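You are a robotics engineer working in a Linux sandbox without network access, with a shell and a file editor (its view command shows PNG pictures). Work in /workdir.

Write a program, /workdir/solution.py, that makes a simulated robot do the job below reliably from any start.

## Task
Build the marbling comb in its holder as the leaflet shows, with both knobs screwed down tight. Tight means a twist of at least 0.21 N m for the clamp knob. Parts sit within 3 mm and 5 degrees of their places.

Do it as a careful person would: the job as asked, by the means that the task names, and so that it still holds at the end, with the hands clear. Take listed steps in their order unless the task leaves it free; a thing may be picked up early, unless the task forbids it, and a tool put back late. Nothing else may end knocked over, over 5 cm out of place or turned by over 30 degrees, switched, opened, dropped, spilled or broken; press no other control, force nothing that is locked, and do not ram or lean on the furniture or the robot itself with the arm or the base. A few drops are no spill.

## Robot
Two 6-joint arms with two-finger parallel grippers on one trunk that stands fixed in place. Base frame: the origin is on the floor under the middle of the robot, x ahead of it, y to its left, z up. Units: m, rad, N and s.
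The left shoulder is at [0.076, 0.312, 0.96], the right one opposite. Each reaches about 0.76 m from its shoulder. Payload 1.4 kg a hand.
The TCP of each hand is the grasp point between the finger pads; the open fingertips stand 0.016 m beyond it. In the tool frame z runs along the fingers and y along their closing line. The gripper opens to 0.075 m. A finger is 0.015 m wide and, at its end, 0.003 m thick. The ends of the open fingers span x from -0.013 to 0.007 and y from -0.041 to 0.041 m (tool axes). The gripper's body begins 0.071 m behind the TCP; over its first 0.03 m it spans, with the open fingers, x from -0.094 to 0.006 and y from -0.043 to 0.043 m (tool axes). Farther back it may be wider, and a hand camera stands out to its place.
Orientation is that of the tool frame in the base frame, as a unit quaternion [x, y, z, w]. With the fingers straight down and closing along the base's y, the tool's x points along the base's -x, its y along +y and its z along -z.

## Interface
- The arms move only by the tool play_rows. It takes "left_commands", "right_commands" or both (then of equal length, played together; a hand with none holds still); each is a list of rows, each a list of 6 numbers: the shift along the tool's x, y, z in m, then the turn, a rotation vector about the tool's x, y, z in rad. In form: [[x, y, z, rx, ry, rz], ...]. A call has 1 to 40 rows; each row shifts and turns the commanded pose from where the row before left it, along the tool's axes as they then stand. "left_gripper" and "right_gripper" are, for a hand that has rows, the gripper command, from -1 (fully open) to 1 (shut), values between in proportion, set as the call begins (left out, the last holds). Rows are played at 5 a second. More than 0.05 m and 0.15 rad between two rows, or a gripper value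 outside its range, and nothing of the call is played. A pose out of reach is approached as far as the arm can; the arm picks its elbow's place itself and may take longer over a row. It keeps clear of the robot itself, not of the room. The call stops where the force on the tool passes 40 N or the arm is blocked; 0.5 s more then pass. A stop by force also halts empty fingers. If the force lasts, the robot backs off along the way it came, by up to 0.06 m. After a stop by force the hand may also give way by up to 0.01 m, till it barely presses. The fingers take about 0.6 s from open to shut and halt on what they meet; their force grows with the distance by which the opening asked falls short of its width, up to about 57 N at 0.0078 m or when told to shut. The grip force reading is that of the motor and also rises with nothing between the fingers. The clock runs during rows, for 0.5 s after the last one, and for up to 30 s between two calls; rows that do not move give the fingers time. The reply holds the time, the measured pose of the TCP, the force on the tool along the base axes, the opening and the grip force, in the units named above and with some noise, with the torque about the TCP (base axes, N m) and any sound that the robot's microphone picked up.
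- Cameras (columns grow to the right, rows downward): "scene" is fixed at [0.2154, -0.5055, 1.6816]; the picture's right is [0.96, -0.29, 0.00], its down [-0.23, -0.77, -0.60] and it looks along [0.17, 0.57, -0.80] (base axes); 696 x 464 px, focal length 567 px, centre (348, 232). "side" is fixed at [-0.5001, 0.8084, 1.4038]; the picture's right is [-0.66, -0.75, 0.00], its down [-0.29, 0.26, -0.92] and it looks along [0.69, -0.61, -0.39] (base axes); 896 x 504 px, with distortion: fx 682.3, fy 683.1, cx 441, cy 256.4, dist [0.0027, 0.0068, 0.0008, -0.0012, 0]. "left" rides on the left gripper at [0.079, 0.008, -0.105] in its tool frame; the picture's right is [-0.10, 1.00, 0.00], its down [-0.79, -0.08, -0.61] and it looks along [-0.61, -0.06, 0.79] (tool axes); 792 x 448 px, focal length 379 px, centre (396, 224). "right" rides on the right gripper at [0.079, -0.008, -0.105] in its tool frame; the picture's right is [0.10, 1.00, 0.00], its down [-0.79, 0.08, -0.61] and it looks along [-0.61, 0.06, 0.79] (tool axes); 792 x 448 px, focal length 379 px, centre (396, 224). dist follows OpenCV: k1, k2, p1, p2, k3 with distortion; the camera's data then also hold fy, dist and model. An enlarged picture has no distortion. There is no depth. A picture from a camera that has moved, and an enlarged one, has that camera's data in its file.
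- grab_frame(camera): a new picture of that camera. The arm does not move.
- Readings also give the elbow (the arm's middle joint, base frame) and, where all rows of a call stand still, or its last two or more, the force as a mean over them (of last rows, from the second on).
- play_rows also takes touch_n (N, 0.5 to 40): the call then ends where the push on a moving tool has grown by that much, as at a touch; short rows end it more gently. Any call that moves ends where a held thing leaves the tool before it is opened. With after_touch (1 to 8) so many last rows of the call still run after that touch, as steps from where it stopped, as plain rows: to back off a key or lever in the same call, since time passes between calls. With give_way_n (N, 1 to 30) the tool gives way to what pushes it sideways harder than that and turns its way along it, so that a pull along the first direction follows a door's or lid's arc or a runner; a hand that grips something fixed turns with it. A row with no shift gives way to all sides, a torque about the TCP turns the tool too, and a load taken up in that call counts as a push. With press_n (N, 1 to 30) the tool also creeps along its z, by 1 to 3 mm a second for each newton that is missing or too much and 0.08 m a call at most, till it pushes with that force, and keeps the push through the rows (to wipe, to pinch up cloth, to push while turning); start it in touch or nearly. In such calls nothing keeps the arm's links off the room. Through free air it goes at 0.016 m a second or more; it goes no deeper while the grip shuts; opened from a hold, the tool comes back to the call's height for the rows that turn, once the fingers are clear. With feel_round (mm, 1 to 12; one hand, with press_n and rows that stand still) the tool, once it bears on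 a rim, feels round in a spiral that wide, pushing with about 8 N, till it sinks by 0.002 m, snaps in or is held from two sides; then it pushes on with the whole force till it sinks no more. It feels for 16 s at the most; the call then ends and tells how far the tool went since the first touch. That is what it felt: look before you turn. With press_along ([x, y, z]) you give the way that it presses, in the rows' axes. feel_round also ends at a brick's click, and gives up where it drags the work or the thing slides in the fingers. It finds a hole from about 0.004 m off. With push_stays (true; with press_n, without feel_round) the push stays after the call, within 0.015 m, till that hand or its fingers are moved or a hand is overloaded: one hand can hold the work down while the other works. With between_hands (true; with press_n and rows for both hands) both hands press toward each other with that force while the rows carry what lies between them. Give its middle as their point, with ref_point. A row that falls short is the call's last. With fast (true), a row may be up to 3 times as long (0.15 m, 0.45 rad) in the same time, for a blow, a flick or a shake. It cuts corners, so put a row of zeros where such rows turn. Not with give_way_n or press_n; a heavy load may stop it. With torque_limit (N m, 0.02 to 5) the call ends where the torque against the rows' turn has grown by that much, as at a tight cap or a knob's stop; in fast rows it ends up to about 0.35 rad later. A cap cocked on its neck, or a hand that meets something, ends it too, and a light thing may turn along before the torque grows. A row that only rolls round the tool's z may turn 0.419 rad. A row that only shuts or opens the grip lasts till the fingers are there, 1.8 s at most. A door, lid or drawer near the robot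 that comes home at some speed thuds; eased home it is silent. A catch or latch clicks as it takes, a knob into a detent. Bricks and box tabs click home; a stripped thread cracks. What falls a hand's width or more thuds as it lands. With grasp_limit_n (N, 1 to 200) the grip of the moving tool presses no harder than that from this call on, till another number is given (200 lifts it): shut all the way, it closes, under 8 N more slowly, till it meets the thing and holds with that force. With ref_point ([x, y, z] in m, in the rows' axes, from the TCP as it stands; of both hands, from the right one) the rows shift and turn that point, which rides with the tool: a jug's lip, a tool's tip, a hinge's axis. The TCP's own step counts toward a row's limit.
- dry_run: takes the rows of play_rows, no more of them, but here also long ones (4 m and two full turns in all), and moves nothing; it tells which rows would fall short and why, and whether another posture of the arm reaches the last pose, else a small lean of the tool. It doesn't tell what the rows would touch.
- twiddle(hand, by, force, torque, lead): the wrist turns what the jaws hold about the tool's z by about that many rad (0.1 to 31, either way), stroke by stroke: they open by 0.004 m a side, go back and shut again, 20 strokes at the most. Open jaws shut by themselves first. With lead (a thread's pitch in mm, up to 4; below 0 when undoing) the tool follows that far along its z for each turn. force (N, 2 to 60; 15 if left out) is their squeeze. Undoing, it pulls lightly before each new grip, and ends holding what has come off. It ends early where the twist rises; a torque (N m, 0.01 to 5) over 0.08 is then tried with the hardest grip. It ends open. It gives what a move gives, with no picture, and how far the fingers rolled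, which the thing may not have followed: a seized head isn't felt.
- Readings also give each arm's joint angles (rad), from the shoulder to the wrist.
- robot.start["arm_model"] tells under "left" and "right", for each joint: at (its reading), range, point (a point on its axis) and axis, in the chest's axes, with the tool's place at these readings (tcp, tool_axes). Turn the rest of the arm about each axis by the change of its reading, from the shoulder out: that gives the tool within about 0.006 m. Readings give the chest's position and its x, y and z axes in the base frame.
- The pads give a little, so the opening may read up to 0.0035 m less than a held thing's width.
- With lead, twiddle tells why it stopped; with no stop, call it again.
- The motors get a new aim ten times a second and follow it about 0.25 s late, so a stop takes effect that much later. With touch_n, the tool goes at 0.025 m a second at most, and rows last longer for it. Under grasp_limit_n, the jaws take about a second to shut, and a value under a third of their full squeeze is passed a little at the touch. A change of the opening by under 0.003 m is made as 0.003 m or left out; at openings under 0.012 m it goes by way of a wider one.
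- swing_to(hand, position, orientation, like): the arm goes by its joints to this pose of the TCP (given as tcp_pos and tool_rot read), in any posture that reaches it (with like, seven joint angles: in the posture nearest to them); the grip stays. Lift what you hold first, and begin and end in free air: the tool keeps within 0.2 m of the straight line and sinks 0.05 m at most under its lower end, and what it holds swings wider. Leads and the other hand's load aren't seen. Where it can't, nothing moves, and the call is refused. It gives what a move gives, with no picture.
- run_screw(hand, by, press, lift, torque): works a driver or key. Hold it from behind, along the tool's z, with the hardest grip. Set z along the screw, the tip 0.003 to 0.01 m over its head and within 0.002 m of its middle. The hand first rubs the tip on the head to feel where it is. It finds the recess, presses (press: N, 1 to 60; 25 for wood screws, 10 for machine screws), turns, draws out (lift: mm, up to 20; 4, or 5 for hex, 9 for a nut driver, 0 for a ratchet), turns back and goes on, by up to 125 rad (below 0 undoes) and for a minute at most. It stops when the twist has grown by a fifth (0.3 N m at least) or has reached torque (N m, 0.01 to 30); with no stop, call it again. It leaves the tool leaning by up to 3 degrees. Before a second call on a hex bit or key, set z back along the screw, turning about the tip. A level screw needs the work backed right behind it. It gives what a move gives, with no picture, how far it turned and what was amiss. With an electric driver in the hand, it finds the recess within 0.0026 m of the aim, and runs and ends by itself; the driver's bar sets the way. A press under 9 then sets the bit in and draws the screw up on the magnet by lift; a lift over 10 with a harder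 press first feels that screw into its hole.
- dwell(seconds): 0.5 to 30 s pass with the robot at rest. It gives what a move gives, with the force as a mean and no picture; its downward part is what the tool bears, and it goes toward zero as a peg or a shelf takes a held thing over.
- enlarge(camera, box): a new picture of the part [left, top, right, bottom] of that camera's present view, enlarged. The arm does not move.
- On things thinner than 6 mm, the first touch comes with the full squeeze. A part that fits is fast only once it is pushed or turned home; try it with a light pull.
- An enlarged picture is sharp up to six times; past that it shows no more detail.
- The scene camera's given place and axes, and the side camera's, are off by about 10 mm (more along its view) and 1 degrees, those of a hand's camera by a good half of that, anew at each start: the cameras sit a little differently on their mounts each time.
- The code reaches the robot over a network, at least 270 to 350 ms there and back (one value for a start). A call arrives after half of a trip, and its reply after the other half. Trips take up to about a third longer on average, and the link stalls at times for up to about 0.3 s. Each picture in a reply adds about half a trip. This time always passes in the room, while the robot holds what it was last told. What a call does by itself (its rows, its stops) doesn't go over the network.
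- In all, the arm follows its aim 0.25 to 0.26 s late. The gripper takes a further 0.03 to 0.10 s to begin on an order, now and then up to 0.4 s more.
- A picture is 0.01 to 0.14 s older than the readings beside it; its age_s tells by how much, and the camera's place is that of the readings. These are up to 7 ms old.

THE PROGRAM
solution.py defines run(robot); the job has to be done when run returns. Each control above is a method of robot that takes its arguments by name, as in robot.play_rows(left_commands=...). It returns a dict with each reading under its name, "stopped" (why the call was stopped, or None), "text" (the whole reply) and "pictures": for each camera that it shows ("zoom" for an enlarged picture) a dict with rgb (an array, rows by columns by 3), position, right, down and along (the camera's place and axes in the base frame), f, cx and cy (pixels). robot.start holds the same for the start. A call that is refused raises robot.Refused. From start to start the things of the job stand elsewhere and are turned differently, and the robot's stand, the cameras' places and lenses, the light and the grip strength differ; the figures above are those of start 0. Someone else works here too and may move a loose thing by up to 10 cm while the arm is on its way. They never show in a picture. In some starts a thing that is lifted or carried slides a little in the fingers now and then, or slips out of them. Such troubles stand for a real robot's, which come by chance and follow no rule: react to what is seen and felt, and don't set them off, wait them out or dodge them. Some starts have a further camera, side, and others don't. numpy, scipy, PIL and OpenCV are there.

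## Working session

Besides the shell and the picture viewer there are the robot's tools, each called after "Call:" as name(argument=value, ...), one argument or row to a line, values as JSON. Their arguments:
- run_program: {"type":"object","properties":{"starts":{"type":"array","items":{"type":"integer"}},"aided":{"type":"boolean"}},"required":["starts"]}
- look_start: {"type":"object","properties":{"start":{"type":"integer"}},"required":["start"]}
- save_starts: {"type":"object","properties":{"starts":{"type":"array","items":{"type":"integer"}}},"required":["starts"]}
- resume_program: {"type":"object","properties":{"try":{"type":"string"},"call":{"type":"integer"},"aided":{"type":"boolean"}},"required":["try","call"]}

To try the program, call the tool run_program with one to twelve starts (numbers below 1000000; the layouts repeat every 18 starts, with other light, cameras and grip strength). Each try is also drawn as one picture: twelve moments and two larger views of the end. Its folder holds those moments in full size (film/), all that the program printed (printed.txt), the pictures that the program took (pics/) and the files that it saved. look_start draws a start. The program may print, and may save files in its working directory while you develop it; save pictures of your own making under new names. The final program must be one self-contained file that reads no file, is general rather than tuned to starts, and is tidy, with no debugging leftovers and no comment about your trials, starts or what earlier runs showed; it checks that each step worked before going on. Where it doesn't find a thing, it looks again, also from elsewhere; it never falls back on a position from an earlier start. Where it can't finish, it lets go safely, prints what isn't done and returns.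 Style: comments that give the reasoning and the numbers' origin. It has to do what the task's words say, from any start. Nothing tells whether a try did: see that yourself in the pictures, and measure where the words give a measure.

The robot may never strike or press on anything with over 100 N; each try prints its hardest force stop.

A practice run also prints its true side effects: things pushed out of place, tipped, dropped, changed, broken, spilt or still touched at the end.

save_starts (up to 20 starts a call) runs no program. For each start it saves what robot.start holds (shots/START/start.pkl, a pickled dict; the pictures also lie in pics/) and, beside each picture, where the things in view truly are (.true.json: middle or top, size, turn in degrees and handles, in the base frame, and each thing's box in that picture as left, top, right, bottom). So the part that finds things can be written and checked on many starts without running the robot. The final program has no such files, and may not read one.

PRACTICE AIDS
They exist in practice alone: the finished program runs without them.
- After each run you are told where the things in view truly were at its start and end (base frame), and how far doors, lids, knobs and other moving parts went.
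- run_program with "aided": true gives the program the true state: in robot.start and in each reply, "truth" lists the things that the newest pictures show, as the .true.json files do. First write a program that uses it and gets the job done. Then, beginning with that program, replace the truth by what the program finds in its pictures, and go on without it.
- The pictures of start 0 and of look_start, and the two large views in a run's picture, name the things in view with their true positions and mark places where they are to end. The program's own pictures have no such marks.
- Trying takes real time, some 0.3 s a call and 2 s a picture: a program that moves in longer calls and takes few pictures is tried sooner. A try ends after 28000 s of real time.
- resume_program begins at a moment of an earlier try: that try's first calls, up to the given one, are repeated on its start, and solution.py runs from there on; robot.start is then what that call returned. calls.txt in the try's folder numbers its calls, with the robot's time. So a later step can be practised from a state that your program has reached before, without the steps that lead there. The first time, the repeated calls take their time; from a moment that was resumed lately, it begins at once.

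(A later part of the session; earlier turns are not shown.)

```bash
cd /workdir; for s in 54 61 65 67; do echo == $s; grep -n -E "^(TROUBLE|meeting|face|took)" runs/021_start$s/log.txt | cut -c1-170 | tr -s ' ' | sed -n '1,22p'; done
```

```text
== 54
128:took guide peg 16.0 14.6
184:TROUBLE a guide peg is not where it was persist:2317/insert:2030/fetch_for:1949/fetch:1902/inspect:1628
274:took clamp bar 18.0 17.6
316:took clamp bar 18.0 17.6
380:took guide peg 16.0 15.0
464:took cork strip 44.0 43.6
466:face [-6. 0. -2.] -10 -1.0 0.9
467:meeting [0.3964 0.2371 0.9007] 20 0.25
509:took cork strip 4.0 0.0
567:TROUBLE the right hand stopped on its way: fell short persist:2317/lay:2142/go:1216
569:meeting [0.377 0.1834 0.9005] 24 0.24
577:took cork strip 44.0 0.0
581:TROUBLE the left fingers missed a cork strip persist:2316/recover:2302/empty_hands:2295/put_away:1713/hand_over:1758/grasp:1650
583:meeting [0.3894 0.1563 0.9014] 23 0.21
593:took cork strip 44.0 0.8
597:TROUBLE the left fingers missed a cork strip persist:2316/recover:2302/empty_hands:2295/put_away:1713/hand_over:1758/grasp:1650
599:meeting [0.4049 0.1125 0.9023] 13 0.18
609:took cork strip 44.0 0.0
613:TROUBLE the left fingers missed a cork strip persist:2316/recover:2302/empty_hands:2295/put_away:1713/hand_over:1758/grasp:1650
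615:meeting [0.3776 0.1724 0.9005] 21 0.24
623:took cork strip 44.0 0.2
627:TROUBLE the left fingers missed a cork strip persist:2316/recover:2302/empty_hands:2295/put_away:1713/hand_over:1758/grasp:1650
== 61
119:took guide peg 16.0 14.9
174:took guide peg 16.0 14.9
231:took knob 29.6 29.0
260:took knob 29.6 29.0
287:took cork strip 44.0 43.2
289:face [-6. -0. -2.] 0 -1.0 0.94
290:meeting [0.3812 0.1771 0.9015] 18 0.26
332:took cork strip 4.0 0.3
390:TROUBLE the right hand stopped on its way: fell short persist:2317/lay:2142/go:1216
392:meeting [0.4262 0.1748 0.9025] 4 0.2
398:took cork strip 44.0 0.0
402:TROUBLE the left fingers missed a cork strip persist:2316/recover:2302/empty_hands:2295/put_away:1713/hand_over:1758/grasp:1650
404:meeting [0.416 0.1622 0.9012] 13 0.22
410:took cork strip 44.0 0.0
414:TROUBLE the left fingers missed a cork strip persist:2316/recover:2302/empty_hands:2295/put_away:1713/hand_over:1758/grasp:1650
416:meeting [0.3852 0.1578 0.9007] 11 0.25
422:took cork strip 44.0 0.0
426:TROUBLE the left fingers missed a cork strip persist:2316/recover:2302/empty_hands:2295/put_away:1713/hand_over:1758/grasp:1650
428:meeting [0.3924 0.1385 0.9024] 8 0.23
434:took cork strip 44.0 0.0
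438:TROUBLE the left fingers missed a cork strip persist:2316/recover:2302/empty_hands:2295/put_away:1713/hand_over:1758/grasp:1650
440:meeting [0.3726 0.1566 0.9048] 13 0.25
== 65
121:TROUBLE something is in the way of the right hand persist:2317/insert:2030/fetch_for:1949/fetch:1911/take:1678/descend:1643
207:took guide peg 16.0 14.8
237:took guide peg 16.0 14.8
306:took guide peg 16.0 15.2
371:took knob 29.6 30.7
410:took clamp bar 18.0 17.8
448:TROUBLE a knob is not where it was persist:2317/bring_knobs_near:2162/fetch:1906/rake:1888/inspect:1628
527:TROUBLE a knob is not where it was persist:2317/bring_knobs_near:2162/fetch:1902/inspect:1628
591:TROUBLE a knob is not where it was persist:2317/bring_knobs_near:2162/fetch:1900/inspect:1628
662:TROUBLE a clamp bar is not where it was persist:2317/bring_knobs_near:2162/fetch:1906/rake:1873/fetch:1902/inspect:1628
734:TROUBLE a clamp bar is not where it was persist:2317/bring_knobs_near:2162/fetch:1906/rake:1873/fetch:1902/inspect:1628
800:TROUBLE a knob is not where it was persist:2317/bring_knobs_near:2162/fetch:1902/inspect:1628
819:took cork strip 44.0 43.3
821:face [-6. 30. -2.] -10 1.0 0.86
822:meeting [ 0.3831 -0.1713 0.9005] 1 0.21
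858:took cork strip 4.0 0.0
910:TROUBLE the left hand stopped on its way: fell short persist:2317/lay:2142/go:1216
912:meeting [ 0.4065 -0.2251 0.908 ] 7 0.12
918:took cork strip 44.0 0.0
922:TROUBLE the right fingers missed a cork strip persist:2316/recover:2302/empty_hands:2295/put_away:1713/hand_over:1758/grasp:1650
924:meeting [ 0.3548 -0.246 0.9145] 1 0.13
930:took cork strip 44.0 0.0
== 67
121:took guide peg 16.0 14.7
194:took guide peg 16.0 15.0
222:took guide peg 16.0 14.7
287:took knob 29.6 29.0
328:took clamp bar 18.0 17.8
383:TROUBLE a knob is out of reach persist:2317/bring_knobs_near:2162/fetch:1909
468:took clamp bar 18.0 17.8
494:took clamp bar 18.0 17.8
530:TROUBLE a knob is out of reach persist:2317/bring_knobs_near:2162/fetch:1909
600:TROUBLE a clamp bar is out of reach persist:2317/bring_knobs_near:2162/fetch:1906/rake:1873/fetch:1909
669:TROUBLE a clamp bar is out of reach persist:2317/bring_knobs_near:2162/fetch:1906/rake:1873/fetch:1909
732:TROUBLE a knob is not where it was persist:2317/bring_knobs_near:2162/fetch:1902/inspect:1628
803:TROUBLE a clamp bar is out of reach persist:2317/bring_knobs_near:2162/fetch:1906/rake:1873/fetch:1909
822:TROUBLE something is in the way of the right hand persist:2317/lay:2140/fetch_strip:2130/fetch:1911/take:1678/descend:1643
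902:TROUBLE something is in the way of the right hand persist:2317/lay:2140/fetch_strip:2130/fetch:1911/take:1678/descend:1643
983:took cork strip 44.0 43.7
985:face [-6. 0. -2.] -10 1.0 0.96
986:meeting [ 0.3883 -0.1639 0.9033] -6 0.25
1023:took cork strip 4.0 0.0
1075:TROUBLE the left hand stopped on its way: fell short persist:2317/lay:2142/go:1216
1077:meeting [ 0.383 -0.2069 0.9001] -1 0.25
1083:took cork strip 44.0 0.3
```

```bash
cd /workdir; cat src/40_bench.py
```

```text
# ---------------------------------------------------------------- the bench

def spot(side, x, y, z, heading, tilt, roll=0):
    """A tool pose given for the left arm, in m and degrees (heading: toward the middle); mirrored for the right."""
    s = SIDE[side]
    return Pose([x, s * y, z], hand_turn(-s * heading * DEG, tilt * DEG) @ about(2, s * roll * DEG))


def resting(height, lean, count, period=2 * np.pi):
    """Poses over the base frame's origin, at `count` bearings."""
    return [Pose(height * UP, about(2, k * period / count) @ about(1, lean * DEG)) for k in range(count)]


# How each part usually rests, with its origin's height over the table. A pin or peg that lies leans on its head and tip.
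LYING = {THICK: resting(5.9 * MM, 84.5, 12), THIN: resting(5.9 * MM, 84.5, 12), PEG: resting(7.5 * MM, 82, 12),
         KNOB: resting(12 * MM, 0, 2, np.pi / 4)}
RESTS = {THICK: resting(59.5 * MM, 0, 1), THIN: resting(59.5 * MM, 0, 1), PEG: resting(7.5 * MM, 82, 24),
         KNOB: LYING[KNOB] + resting(38 * MM, 0, 1), BLOCK: resting(26 * MM, 0, 45, np.pi), STRIP: resting(19 * MM, 0, 90, np.pi)}


def strip_rests(strip, table):
    """How a strip may lie where it is: on the rack, on the table, or propped on the rack's ends at about 20 degrees."""
    rests = ((RACK_HEIGHT, 0), (0, 0), (7, -20), (7, 20))
    return [Pose(np.r_[strip.pose.p[:2], table + THICKNESS[strip.shape] + height * MM],
                 about(2, wrap(strip.pose.yaw, np.pi)) @ about(1, roll * DEG)) for height, roll in rests]


class Bench:
    """What stands on the table, how it is found and how a hand gets past it."""

    def __init__(self, robot):
        self.arms = {side: Arm(robot, side) for side in SIDE}
        self.calibration = Calibration(self.arms)
        self.loose, self.fitted, self.leaflet = [], [], None
        self.paint = {}  # for each kind of pin, the splashes on the table that look like its head
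        self.misses = []  # things that a close look did not confirm
        self.at_work = set()  # the arms that are not parked at their sides

    @property
    def holder(self):
        return Thing(HOLDER, self.calibration.holder)

    @property
    def table(self):
        return self.holder.pose.p[2] - BAR_HEIGHT

    def leaflet_at(self, x, y):
        return Thing(LEAFLET, self.holder.pose @ Pose([x, y, 3 * MM - BAR_HEIGHT], about(1, LEAFLET_LEAN)))

    def things(self, without=()):
        """All that is known. Until the leaflet is found, it is taken to stand all along the holder's back."""
        leaflets = [self.leaflet] if self.leaflet else [self.leaflet_at(0.04, y) for y in (-0.18, 0.18)]
        fixed = [self.holder, Thing(COUNTER, self.holder.pose)] + leaflets
        return [thing for thing in fixed + self.fitted + self.loose if thing not in without]

    def other(self, arm):
        return self.arms["left" if arm.side == "right" else "right"]

    def obstacles(self, arm, without=()):
        other = self.other(arm)
        hand = [Thing(HAND, other.pose)] + [other.held() for _ in [other.load] if other.load]
        return self.things(without) + hand * (other in self.at_work and arm in self.at_work)

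    # ------------------------------------------------------------ keeping clear

    def clearance(self, arm, poses, opening, without=(), load=None, floor=0.0):
        """For a stack of tool poses: how far the hand, and a load in it, stay from the table and all things."""
        camera, opening = arm.mount @ (-CAMERA_BEHIND * MM * UP), np.broadcast_to(opening, len(poses.p))
        fingers = (poses @ hand_corners(opening))[..., 2].min(-1) + 3 * MM  # their tips may all but touch the table
        lowest = np.minimum(fingers, (poses @ camera)[..., 2] - CAMERA_RADIUS * MM)
        gaps, things = lowest - self.table + floor, self.obstacles(arm, without)
        # The plate that carries the arms reaches 0.13 m ahead at shoulder height.
        for point, radius in ((camera, CAMERA_RADIUS * MM), (np.array([-0.044, 0, -0.085]), 0.05), (np.zeros(3), 0.04)):
            gaps = np.minimum(gaps, (poses @ point - [0.13, 0, 0.96])[..., ::2].max(-1) - radius)
        cloud = np.vstack([thing.pose @ thing.shape.skin for thing in things])
        middles = poses @ np.array([0, 0, -0.08])
        cloud = cloud[np.all((cloud > middles.min(0, initial=9) - 0.16) & (cloud < middles.max(0, initial=-9) + 0.16), 1)]
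        tree = cKDTree(cloud)
        for k in np.flatnonzero(gaps > 0):
            near = cloud[tree.query_ball_point(middles[k], 0.15)]
            near = near[near[:, 2] > lowest[k] - 0.04]
            gaps[k] = hand_distance(poses[k].inv @ near, opening[k], camera).min(initial=min(gaps[k], 0.04))
        if load:
            points = poses @ (load.pose @ load.shape.skin[::len(load.shape.skin) // 250 + 1])
            gaps = np.minimum(gaps, np.minimum(points[..., 2] - self.table, points[..., 0] - 0.13).min(-1))
            for thing in things:
                gaps = np.minimum(gaps, thing.distance(points).min(-1))
        return gaps

    def detours(self, arm, start, goal):
        """Yields ways between two poses, as their corners in joint space: raised ever higher, then at random."""
        first, last, raising = arm.joints(start), arm.joints(goal), np.array([0, -1, 0, 1, 0, 0])  # keeps the tool's tilt
        for up, down in sorted(grid(*[(0, 0.08, 0.17, 0.3, 0.45)] * 2), key=sum):
            yield [first] + [(q + by * raising).clip(JOINT_LOW, JOINT_HIGH) for q, by in ((first, up), (last, down)) if by] + [last]
        steps = RANDOM.uniform([0, 0.6], [0.6, 1], (2000, 2))[..., None] * goal.minus(start)
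        scatter = np.linspace(0.03, 0.15, 2000)[:, None, None] * (RANDOM.normal(size=(2000, 2, 3)) + 0.7 * UP)
        vias = start.turned(steps[..., 3:], start.p) + steps[..., :3] + scatter
        fine = (arm.leeway(vias) > 0.05) & np.all((vias.p > [0.22, -0.55, 0.8]) & (vias.p < [0.75, 0.55, 1.2]), -1)
        corners = arm.joints(vias[fine.all(1)])
        for pair in corners[::len(corners) // 75 + 1]:
            yield [first, *pair, last]

    def route(self, arm, start, goal, opening, without=(), load=None):
        """Poses to swing through from start to goal, and the pace that is safe."""
        detours, best, most = self.detours(arm, start, goal), None, -1.0
        for tried in range(400):
            corners = np.array(next(detours, best))
            if tried > 100 and len(best) > 2:  # bend the best way so far
                corners = best.copy()
                corners[1:-1] = RANDOM.normal(best[1:-1], 0.05).clip(JOINT_LOW, JOINT_HIGH)
            legs = [np.linspace(a, b, int(np.abs(b - a).max() / 0.03) + 2) for a, b in zip(corners, corners[1:])]
            poses = forward(arm.side, np.vstack(legs) + arm.offsets)
            from_ends = np.array([norm(poses.p - poses.p[k]) for k in (0, -1)])
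            # Under way, the hand stays above whatever may have been put on the table unseen.
            gaps = self.clearance(arm, poses, opening, without, load, -np.minimum(0.055, 0.2 * from_ends.min(0)))

            def spare(wanted, widening):
                return np.min(gaps - np.minimum(wanted, (gaps[[0, -1], None] - 2 * MM + widening * from_ends).min(0)))

            # The arm cuts corners by up to a centimetre at speed, but less so near a move's ends.
            if spare(15 * MM, 0.25) >= 0:
                return forward(arm.side, corners[1:] + arm.offsets), 1.0
            if spare(7 * MM, 0.05) > most:
                best, most = corners, spare(7 * MM, 0.05)
            if tried >= 24 and most >= 0:
                break
        if most < -2 * MM:
            raise Trouble(f"there is no clear way for the {arm.side} hand")
        return forward(arm.side, best[1:] + arm.offsets), 0.35

    def go(self, arm, goal, opening=None, without=(), pace=1.0, **options):
        """Takes a hand through free air to a pose."""
        if arm.leeway(goal) < 0:
            raise Trouble("a pose is out of reach")
        if arm not in self.at_work:  # unless both were set to work, one hand waits at its side
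            for other in list(self.at_work):
                self.park(other)
            self.at_work.add(arm)
        for _ in range(3):  # the robot may cut a swing short to keep clear of itself
            arm.find_aim()
            way, safe = self.route(arm, arm.pose, goal, max(arm.opening, opening or 0), without, arm.load)
            stopped = arm.swing(*way, pace=min(pace, safe), opening=opening, **options)
            arm.check_load()
            if stopped != "fell short":
                break
        if stopped:
            raise Trouble(f"the {arm.side} hand stopped on its way: {stopped}")

    def park(self, arm):
        self.go(arm, spot(arm.side, 0.28, 0.43, 0.98, 10, 12), hold=1)
        self.at_work.remove(arm)

    # ------------------------------------------------------------ looking round

    def vantages(self, arm, points, count=500):
        """Random free poses of a hand, and how well its camera sees each of the points from there (0 to 1)."""
        x, y, z, heading, tilt, roll = RANDOM.uniform([0.22, -0.05, 0.9, -60, -10, -40], [0.66, 0.52, 1.03, 100, 50, 40], (8 * count, 6)).T
        s = SIDE[arm.side]
        poses = Pose(np.c_[x, s * y, z], hand_turn(-s * heading * DEG, tilt * DEG) @ about(2, roll * DEG))
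        poses = poses[arm.leeway(poses) > 0.2][:count]
        poses = poses[self.clearance(arm, poses, 0.0, floor=-0.09) > 0.03]  # over whatever may stand unknown
        probe, values = arm.foresee(0.0), []
        for pose in poses:
            probe.pose = pose @ arm.mount
            seen = probe.shows(probe.project(points), 20)
            for thing in (self.holder, self.leaflet or self.leaflet_at(0.15, 0)):
                seen[seen] = ~thing.hides(probe.pose.p, points[seen], 4 * MM)
            values.append(seen * np.minimum(1, (0.32 / norm(points - probe.pose.p)) ** 2))
        return poses, np.array(values)

    def viewpoint(self, arm, points, opening, near=None, without=()):
        """A free pose from which a hand's camera sees the points well: from close by, and from near a given pose."""
        count, middle, probe = 4000, points.mean(0), arm.foresee(opening)
        aside = 260 if arm.load else 60  # a thing in the hand takes up the middle of the picture
        heading, tilt, roll, column, row, distance = RANDOM.uniform([-1.4, -0.2, -0.7, 396 - aside, 50, 0.15],
                                                                    [1.4, 1.1, 0.7, 396 + aside, 150, 0.5], (count, 6)).T
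        R = hand_turn(bearing(middle - arm.base) + heading, tilt) @ about(2, roll)
        sight = unit(np.c_[np.c_[column, row] - probe.centre, np.full(count, probe.f)]) * distance[:, None]
        poses = Pose(middle - (R @ (arm.mount @ sight)[..., None])[..., 0], R)
        steep = unit((poses @ arm.mount).p - middle)[:, 2]
        worth = np.minimum(1, 0.19 / distance) * np.clip(steep / 0.45, 0.01, 1)
        if near is not None:
            worth = worth / (1 + 0.4 * norm(poses.minus(near)[:, 3:]))
        order = np.argsort(-worth)
        order = order[arm.leeway(poses[order]) > 0.15]
        free = (k for some in np.array_split(order, 20)
                for k in some[self.clearance(arm, poses[some], opening, load=arm.load) > 0.015])
        screens, best, best_worth = self.obstacles(arm, without), None, 0.0
        for k in free:
            if worth[k] < best_worth:
                break
            probe.pose = poses[k] @ arm.mount
            seen = probe.shows(probe.project(points), 10)
            for thing in screens + [arm.held(poses[k]) for _ in [arm.load] if arm.load]:
                seen[seen] = ~thing.hides(probe.pose.p, points[seen], MM)
            if worth[k] * seen.mean() ** 2 > best_worth:
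                best, best_worth = poses[k], worth[k] * seen.mean() ** 2
        note("viewpoint", arm.side, len(order), round(best_worth, 2))  # DEV
        if best is None:
            raise Trouble(f"the {arm.side} camera has no view of its work")
        return best

    def sweep(self, arm, count, near=None):
        """Yields views that show the arm's half of the table, or the place `near`, from different sides."""
        points = grid(np.arange(0.3, 0.79, 0.03), SIDE[arm.side] * np.arange(-0.09, 0.53, 0.03), [self.table + 0.01])
        points = points[self.holder.distance(points) > 0.005]
        wanted = np.ones(len(points)) if near is None else np.exp(-(norm(points - near) / 0.15) ** 2)
        poses, values = self.vantages(arm, points)
        wanted = wanted / (values.mean(0) + 0.03) ** 0.5  # nooks that few poses show count the more
        for _ in range(count):
            best = (values * wanted).sum(1).argmax()
            wanted = wanted * np.exp(-values[best])
            values[norm(poses.p - poses.p[best]) < 0.09] *= 0.3
            self.go(arm, poses[best], 0.0, hold=1)
            yield arm.look()

    def survey(self):
        """Calibrates both arms on the holder and returns views of the whole table."""
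        views = []
        for arm in self.arms.values():
            self.park(arm)
        for side, arm in self.arms.items():
            for x in (0.27, 0.32, 0.37):
                if x > 0.27:  # something dark lay behind the fingers
                    self.go(arm, spot(side, x, 0.45, 0.95, -20, 12), hold=1)
                views.append(arm.look())
                arm.white = views[-1].white
                if arm.find_mount(views[-1:]):
                    break
            else:
                raise Trouble(f"the {side} camera does not show its fingers")
            for pose in self.sighting_poses(arm):
                if arm.leeway(pose) > 0.1:
                    self.go(arm, pose, 0.0, hold=1)
                    views.append(arm.look())
                    self.calibration.sight(views[-1])
            if len(self.calibration.sightings[side]) < 3:
                raise Trouble(f"the {side} camera does not find the holder")
            for view in self.sweep(arm, 4):
                views.append(view)
                self.calibration.sight(view, 1)
        for view in views:
            self.arms[view.side].place(view)
        return views

    def sighting_poses(self, arm):
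        """Postures that tell the six joints' offsets apart. The first ones are safe with the holder unknown."""
        yield spot(arm.side, 0.42, 0.10, 1.0, 10, 24)
        yield spot(arm.side, 0.31, 0.10, 0.96, 12, 35, -30)
        if not self.calibration.sightings[arm.side]:
            yield spot(arm.side, 0.36, 0.28, 0.97, 20, 35)
        if self.calibration.sightings[arm.side]:
            x, y, _ = self.holder.pose.p * [1, SIDE[arm.side], 1]
            yield spot(arm.side, x - 0.08, y + 0.12, 0.92, 10, 45)
            yield spot(arm.side, x - 0.12, y + 0.22, 0.92, 62, 33, 35)
            yield spot(arm.side, x - 0.12, y + 0.37, 0.93, 34, 45)

    # ------------------------------------------------------------ finding things

    def scan(self, views):
        screens = [self.holder.pose @ HOLDER.solids[k].skin() for k in (0, -1, -2)]  # the bar and its two posts
        return Scan(views, screens + [thing.pose @ thing.shape.skin for thing in [self.leaflet] + self.fitted])

    def on_table(self, point):
        x, y, _ = self.holder.pose.inv @ point
        return x > TABLE_FRONT and y < TABLE_SIDE

    def candidates(self, scan, shape, rests, count, taken=()):
        """The things that are most likely parts of a kind, by their colours and their fit to the views' edges."""
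        small, misses, found = len(shape.skin) < 500, [miss for miss in self.misses if miss.shape is shape], []
        search = scan.search(shape, [rest + self.table * UP for rest in rests], 0.05 if small else 0.3, taken)
        search = (entry for entry in search if self.on_table(entry[1].pose.p))
        for score, thing in itertools.islice(search, count and count + small + len(misses)):
            spread = [3 * MM, 3 * MM, 1.5 * MM, DEG, DEG, 12 * DEG] if small else [4 * MM, 4 * MM, 2 * MM, 0.5 * DEG, 0.5 * DEG, 2 * DEG]
            fit = track(scan.views, thing, spread, (3, 2) if small else (8, 5, 3, 2), [self.holder], thing.pose.p)
            note("candidate", shape.name, round(score, 2), round(fit.share, 2), fit.count, (self.holder.pose.inv @ fit.pose.p / MM).round(), round(fit.pose.yaw / DEG))  # DEV
            doubts = sum(norm(miss.pose.p - fit.pose.p) < 0.015 for miss in misses)
            found.append((score * fit.share * 0.5 ** doubts, thing.at(fit.pose)))
        return [thing for _, thing in sorted(found, key=lambda entry: -entry[0])[:count]]

    def find_things(self, views):
        """Finds all that stands on the table in views of it. The hands must be empty."""
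        if not self.leaflet:
            spread = [0.022, 0.06, 0.5 * MM, 0.001, 0.001, 0.08]
            fits = [locate(views, self.leaflet_at(0.11, 0), spread, [self.holder], tries=0) for _ in range(2)]
            self.leaflet = Thing(LEAFLET, max(fits, key=lambda fit: fit.count).pose)
        scan, counts = self.scan(views), collections.Counter(KIT) - collections.Counter(thing.shape for thing in self.fitted)
        known = [thing for thing in self.loose if thing.shape in THICKNESS and thing not in self.misses]
        self.loose = [thing for thing in self.loose if thing.shape is RACK]
        self.find_strips(scan, [shape for shape in THICKNESS if counts[shape]], known)
        for shape in (BLOCK, THICK, THIN, PEG, KNOB):
            rests, taken = RESTS[shape], [thing for thing in self.loose if shape is BLOCK and thing.shape in THICKNESS]
            if shape in self.paint:  # by now a pin may have fallen
                rests, taken = rests + LYING[shape][:1], self.paint[shape]
            elif shape in (THICK, THIN):
                self.paint[shape] = [thing for _, thing in scan.search(shape, [LYING[shape][0] + self.table * UP], 0.08)]
            self.loose += self.candidates(scan, shape, rests, counts[shape], taken)

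    def find_strips(self, scan, shapes, known):
        """Finds the strips. Unless one lies where it is known, the cork is told by its speckles: it is three times as grainy."""
        def corkiness(strip):
            return sum(1 if old.shape is CORK else -1 for old in known if norm(old.pose.p - strip.pose.p) < 0.025) + grain(strip)

        def grain(strip):
            points, values = strip.pose @ (grid((-15, 15), np.arange(-160, 161, 2), [0]) * MM), [[0.01]]
            for view in scan.views:
                pixels = view.project(points)
                step = 1.5 * unit(view.project(points + MM * strip.pose.R[:, 1]) - pixels)
                before, here, after = (view.brightness(pixels + k * step) for k in (-1, 0, 1))
                sharp = view.shows(pixels, 5) & (norm(points - view.pose.p) < 0.33) & (view.sample("wood", pixels) > 0.3)
                values.append(np.abs(before + after - 2 * here)[sharp])
            return np.median(np.concatenate(values))

        strips = self.candidates(scan, STRIP, RESTS[STRIP], len(shapes))
        if len(strips) < len(shapes):
            raise Trouble("a strip is not in sight")
        for strip, shape in zip(sorted(strips, key=corkiness, reverse=True), shapes):
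            fits = [track(scan.views, Thing(shape, rest), [2 * MM, 2 * MM, MM, 0.5 * DEG, 0.5 * DEG, DEG], (6, 4, 3, 2), [self.holder], rest.p)
                    for rest in strip_rests(Thing(shape, strip.pose), self.table)]
            note("strip", shape.name, [round(fit.score, 2) for fit in fits])  # DEV
            pose = max(fits, key=lambda fit: fit.score).pose
            if not self.loose:  # the cork starts on the rack's far half
                self.loose.append(Thing(RACK, level(np.r_[pose.p[:2], self.table], pose.yaw) @ Pose([-38 * MM, 0, 0])))
            self.loose.append(Thing(shape, pose))
```

```bash
cd /workdir; sed -n '460,582p' runs/021_start54/log.txt | cut -c1-260 | tr -s ' ' | grep -v -E "^(left_|right_|chest|clock|$)"
```

```text
settle [ 1. -0.1 0.5] [ 0.1 -0.2 0.1]
play left 433.0 3 [0.4773 0.0931 0.7639] [-0.4 0.2 -0.2] [-0.3 0. -0.1] [ 1.66 -0.5 -1.11] [ 0. -0.06 0. ] 0.054 0.1 
settle [-0.1 0.8 0.8] [ 0. -0.1 0.1]
play left 435.0 3 [0.4773 0.0926 0.7645] [-0.5 0.7 -0.8] [-0.3 0. -0.1] [0.05 0.03 0.1 ] [0. 0. 0.05] 0.0436 21.7 
took cork strip 44.0 43.6
play left 436.6 3 [0.4782 0.0931 0.8037] [-1.2 0.1 -0. ] [-0.4 -0. -0.2] [ 1.5 -0.3 -0.4] [-0.03 -0.01 0.01] 0.0436 22.7 
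face [-6. 0. -2.] -10 -1.0 0.9
meeting [0.3964 0.2371 0.9007] 20 0.25
play left 440.3 14 [0.3586 0.3499 0.9076] [-3.6 -0.3 -0. ] [-0.1 0.3 -0.1] [ 0.75 0.64 -0.19] [0.05 0.03 0.03] 0.0436 21.6 
play right 449.6 40 [0.3291 0.0498 0.9455] [0.7 0.5 1.3] [-0.1 -0. 0.2] [ 0. -1. 0.1] [0.02 0.02 0. ] 0.0316 0.0 
play right 454.1 18 [0.3474 0.2263 0.9097] [ -2. -0.1 -11.3] [-1.5 -0.3 0. ] [-0.5 -3.5 3.5] [-0.02 0.01 -0.03] 0.0316 0.2 
play right 455.2 5 [0.3495 0.2264 0.9097] [ 42.2 11. -20.8] [-3.1 -1. 0.1] [ 0.2 -3.4 3.9] [0.04 0.03 0.01] 0.0316 0.0 
STOP clock: 455.2
settle [-45. -8.8 10.9] [ 1.6 0.2 -0.1]
play right 456.3 4 [0.3495 0.2263 0.9097] [44.4 11.5 -9.1] [-1.7 -0.8 0.1] [ 0.3 -3.1 4.1] [-0.01 -0.01 -0.02] 0.0316 0.1 
STOP clock: 456.3
play right 458.3 3 [0.3498 0.2269 0.9107] [-0.2 -0.5 -1. ] [-0.1 0.1 0. ] [ 0.2 -0.58 3.23] [-0.03 0. -0.01] 0.0 0.0 
took cork strip 4.0 0.0
play left 460.0 3 [0.3573 0.3495 0.9076] [-2.3 0.1 -0.1] [-0.2 0.2 -0. ] [ 0.62 0.29 -0.33] [0.02 0. 0.01] 0.0596 0.1 
play left 461.5 3 [0.355 0.3508 0.9573] [ 0.9 -1.1 0.3] [-0.2 0.2 -0.2] [ 0.4 -0.1 -0.5] [ 0.03 -0.01 0.01] 0.0596 0.0 
play left 465.8 17 [0.2799 0.4304 0.9809] [ 0.1 -0.4 -0.9] [-0.1 -0.2 -0.3] [1.1 1.4 0.9] [0.01 0.01 0.02] 0.0596 0.1 
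play right 467.0 16 [0.3511 0.2262 0.9106] [ 222.2 -204.5 -46. ] [ -2. -0.3 -23.3] [-0.1 2. 2.2] [-0.02 -0.02 0.01] 0.0 0.1 
STOP clock: 467.0
play right 468.1 16 [0.3511 0.2261 0.9105] [ 222.2 -204.4 -45.9] [ -2. -0.3 -23.3] [0.3 1.2 2.5] [ 0.02 0. -0.01] 0.0 0.0 
STOP clock: 468.1
play right 469.3 16 [0.3514 0.2253 0.9104] [ 221.8 -203.7 -45.8] [ -1.9 -0.4 -23.2] [1.3 3.6 2.3] [ 0.01 -0.01 0. ] 0.0 0.1 
STOP clock: 469.3
TROUBLE the right hand stopped on its way: fell short persist:2317/lay:2142/go:1216
play right 471.1 5 [0.3548 0.2226 0.9523] [-3.6 2.2 12.9] [ 1.5 -0.1 -0. ] [-0.6 -1.5 0.6] [0.03 0.02 0.02] 0.0 0.1 
meeting [0.377 0.1834 0.9005] 24 0.24
play right 474.1 5 [0.3698 0.1845 0.9077] [ 2.1 -3. -8.9] [-0.8 0.2 0.5] [0.5 2.2 2. ] [-0.06 -0.01 -0.03] 0.0 0.0 
play left 476.9 10 [0.3439 0.2581 0.9691] [-0.6 1.5 -1.7] [ 0.2 0.1 -0.2] [-0.7 0.6 0.7] [-0.03 -0.03 0. ] 0.0716 0.2 
play left 478.9 5 [0.3487 0.2621 0.9185] [-5.9 -0.5 -2.6] [-0.3 1.3 0.3] [1.91 0.59 5.46] [-0.15 0.12 0.02] 0.0716 0.0 
settle [5. 1.9 1.1] [ 0.4 -1.2 -0.4]
play left 480.3 3 [0.3476 0.2616 0.9181] [-9.8 -2. -3.2] [-0.8 2. 0.7] [3.72 1.86 5.61] [-0.18 0.19 0.04] 0.0714 0.1 
settle [3.9 1.3 0.8] [ 0.5 -0.8 -0.4]
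play left 483.6 3 [0.3405 0.2595 0.9154] [-2.8 0.4 -0.7] [-0.2 0.1 0.3] [0.39 0.25 0.51] [ 0.03 -0.01 0.01] 0.0 5.9 
took cork strip 44.0 0.0
play left 485.8 3 [0.3435 0.2605 0.9157] [-5.8 -0.7 -0.9] [-0.6 0.9 0.4] [0.84 0.31 0.95] [-0.07 0.05 0.04] 0.0532 0.0 
play left 487.6 4 [0.3423 0.2606 0.9634] [-3. -1.6 1.2] [-0.6 0.2 0.4] [-1.2 0.1 -0.1] [0.02 0. 0. ] 0.0534 0.1 
play left 490.4 10 [0.2808 0.4287 0.9817] [-0.8 1.2 -1.7] [ 0.1 -0.1 0.2] [ 0.3 0.2 -0.7] [0.03 0.02 0.03] 0.0534 0.0 
TROUBLE the left fingers missed a cork strip persist:2316/recover:2302/empty_hands:2295/put_away:1713/hand_over:1758/grasp:1650
play right 492.3 5 [0.3701 0.184 0.9563] [ 1.9 -2. -3. ] [ 0.2 -0. 0.6] [ 0.5 -0.6 -0.1] [-0.01 0. -0.02] 0.0 0.1 
```

```bash
cd /workdir; sed -n '470,490p' runs/021_start54/log.txt | cut -c1-400; sed -n '514,530p' runs/021_start54/log.txt | cut -c1-400; tail -5 runs/021_start54/calls.txt | cut -c1-300; grep -n -E " 45[4-6]\.[0-9]" runs/021_start54/calls.txt | cut -c1-400
```

```text
play right 454.1 18 [0.3474 0.2263 0.9097] [ -2.   -0.1 -11.3] [-1.5 -0.3  0. ] [-0.5 -3.5  3.5] [-0.02  0.01 -0.03] 0.0316 0.2 
play right 455.2 5 [0.3495 0.2264 0.9097] [ 42.2  11.  -20.8] [-3.1 -1.   0.1] [ 0.2 -3.4  3.9] [0.04 0.03 0.01] 0.0316 0.0 
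STOP clock: 455.2
left_tcp_pos: [0.3527, 0.3628, 0.9058]
left_tool_rot: [0.844, -0.537, -0.008, 0.006]
left_ft_force: [0.2, -0.3, -0.7]
left_torque: [0.03, 0.01, 0.0]
left_opening: 0.0436
left_grip_force: 22.6
left_joint angles: [-0.354, 0.138, 0.0, 1.976, 1.045, 1.578, 1.653]
left_elbow: [0.1131, 0.319, 1.2219]
right_tcp_pos: [0.3147, 0.2401, 0.926]
right_tool_rot: [-0.505, 0.469, -0.417, 0.592]
right_ft_force: [0.2, -3.4, 3.9]
right_torque: [0.04, 0.03, 0.01]
right_opening: 0.0316
right_grip_force: 0.0
right_joint angles: [1.421, 1.227, 0.0, 1.152, -0.944, 2.78, -1.566]
right_elbow: [0.1, -0.0342
settle [-45.   -8.8  10.9] [ 1.6  0.2 -0.1]
play right 456.3 4 [0.3495 0.2263 0.9097] [44.4 11.5 -9.1] [-1.7 -0.8  0.1] [ 0.3 -3.1  4.1] [-0.01 -0.01 -0.02] 0.0316 0.1 
STOP clock: 467.0
left_tcp_pos: [0.2695, 0.4369, 0.9795]
left_tool_rot: [0.042, 0.995, -0.012, 0.092]
left_ft_force: [0.1, 0.1, 0.1]
left_torque: [0.04, -0.01, -0.02]
left_opening: 0.0596
left_grip_force: 0.0
left_joint angles: [-0.555, -0.079, 0.0, 1.883, 1.196, 1.449, -0.63]
left_elbow: [0.0598, 0.3, 1.2229]
right_tcp_pos: [0.3163, 0.2399, 0.927]
right_tool_rot: [-0.504, 0.469, -0.417, 0.593]
right_ft_force: [-0.1, 2.0, 2.2]
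right_torque: [-0.02, -0.02, 0.01]
right_opening: 0.0
right_grip_force: 0.1
right_joint angles: [1.417, 1.227, 0.0, 1.148, -0.951, 2.779, -1.571]
right_elbow: [0.101, -0.035,
344 789.3 s play_rows
345 796.6 s play_rows
346 797.7 s play_rows
347 799.3 s play_rows
348 801.1 s play_rows
198:198 454.1 s play_rows
199:199 455.2 s play_rows
200:200 456.3 s play_rows
```

```bash
cd /workdir; for s in 54 55 56 58 59 61 63 65 66 67 69 70; do echo == $s; awk '/^face/{f=1;n=0} f{ if ($0 ~ /^(face|meeting|play|took)/) {print; n++}; if ($0 ~ /^took/) f=0}' runs/021_start$s/log.txt | cut -c1-120 | tr -s ' ' | awk '/^face/{print; next} /^meeting/{print; next} /^took/{print; next} {print "   ", $2,$3,$5,$6,$7,$8,$9,$10,$11,$12}' | head -24 | grep -E "face|meeting|took" ; done
```

```text
== 54
face [-6. 0. -2.] -10 -1.0 0.9
meeting [0.3964 0.2371 0.9007] 20 0.25
took cork strip 4.0 0.0
== 55
face [-6. -0. -2.] 10 -1.0 0.96
meeting [0.4177 0.1328 0.9038] 9 0.19
took cork strip 4.0 0.0
face [-6. -0. -2.] 0 1.0 0.97
meeting [ 0.5087 -0.0085 0.9498] -9 0.25
took cork strip 4.0 3.0
face [ -2. -30. 8.] 0 -1.0 0.42
meeting [0.3769 0.1323 0.905 ] 1 0.13
== 56
face [-6. 30. -2.] -10 1.0 0.86
meeting [ 0.3988 -0.1929 0.9004] 0 0.26
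took cork strip 4.0 0.0
face [-6. 0. -2.] -10 1.0 0.95
meeting [ 0.3904 -0.1007 0.9063] 4 0.25
took cork strip 4.0 0.0
== 58
face [-6. 0. -2.] -10 1.0 0.95
meeting [ 0.4108 -0.1651 0.9077] -1 0.24
took cork strip 4.0 3.1
face [-2. 30. 8.] 0 1.0 0.42
meeting [ 0.3823 -0.2074 0.9039] -16 0.22
took clamp bar 40.0 39.6
== 59
face [-6. 0. -2.] -10 -1.0 0.92
meeting [0.4301 0.1487 0.9046] 19 0.21
took cork strip 4.0 3.2
face [-2. 30. 8.] 0 1.0 0.42
meeting [ 0.347 -0.2179 0.9025] -16 0.27
took clamp bar 40.0 39.8
== 61
face [-6. -0. -2.] 0 -1.0 0.94
meeting [0.3812 0.1771 0.9015] 18 0.26
took cork strip 4.0 0.3
== 63
face [-6. 0. -2.] -10 1.0 0.98
meeting [ 0.5423 -0.145 0.9118] -30 0.26
took cork strip 4.0 3.1
face [-2. 30. 8.] 0 1.0 0.43
meeting [ 0.3945 -0.0881 0.9028] -4 0.2
took clamp bar 40.0 39.6
== 65
face [-6. 30. -2.] -10 1.0 0.86
meeting [ 0.3831 -0.1713 0.9005] 1 0.21
took cork strip 4.0 0.0
== 66
face [-6. 30. -2.] -20 1.0 0.86
meeting [ 0.492 -0.1501 0.9023] -6 0.22
took cork strip 4.0 3.2
face [ -2. -30. 8.] 0 -1.0 0.43
meeting [0.5401 0.0757 0.931 ] 13 0.25
took clamp bar 40.0 39.8
== 67
face [-6. 0. -2.] -10 1.0 0.96
meeting [ 0.3883 -0.1639 0.9033] -6 0.25
took cork strip 4.0 0.0
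== 69
face [-6. 30. -2.] -10 1.0 0.87
meeting [ 0.5489 -0.1386 0.9205] -22 0.28
took cork strip 4.0 3.1
face [ -2. -30. 8.] 0 -1.0 0.43
meeting [0.3546 0.1962 0.9053] 11 0.21
took clamp bar 40.0 39.8
== 70
face [-6. 0. -2.] -10 1.0 0.98
meeting [ 0.4458 -0.0935 0.9103] -1 0.25
took cork strip 4.0 3.0
face [ -2. -30. 8.] 0 -1.0 0.42
meeting [0.3742 0.2222 0.901 ] 18 0.17
took clamp bar 40.0 40.0
```

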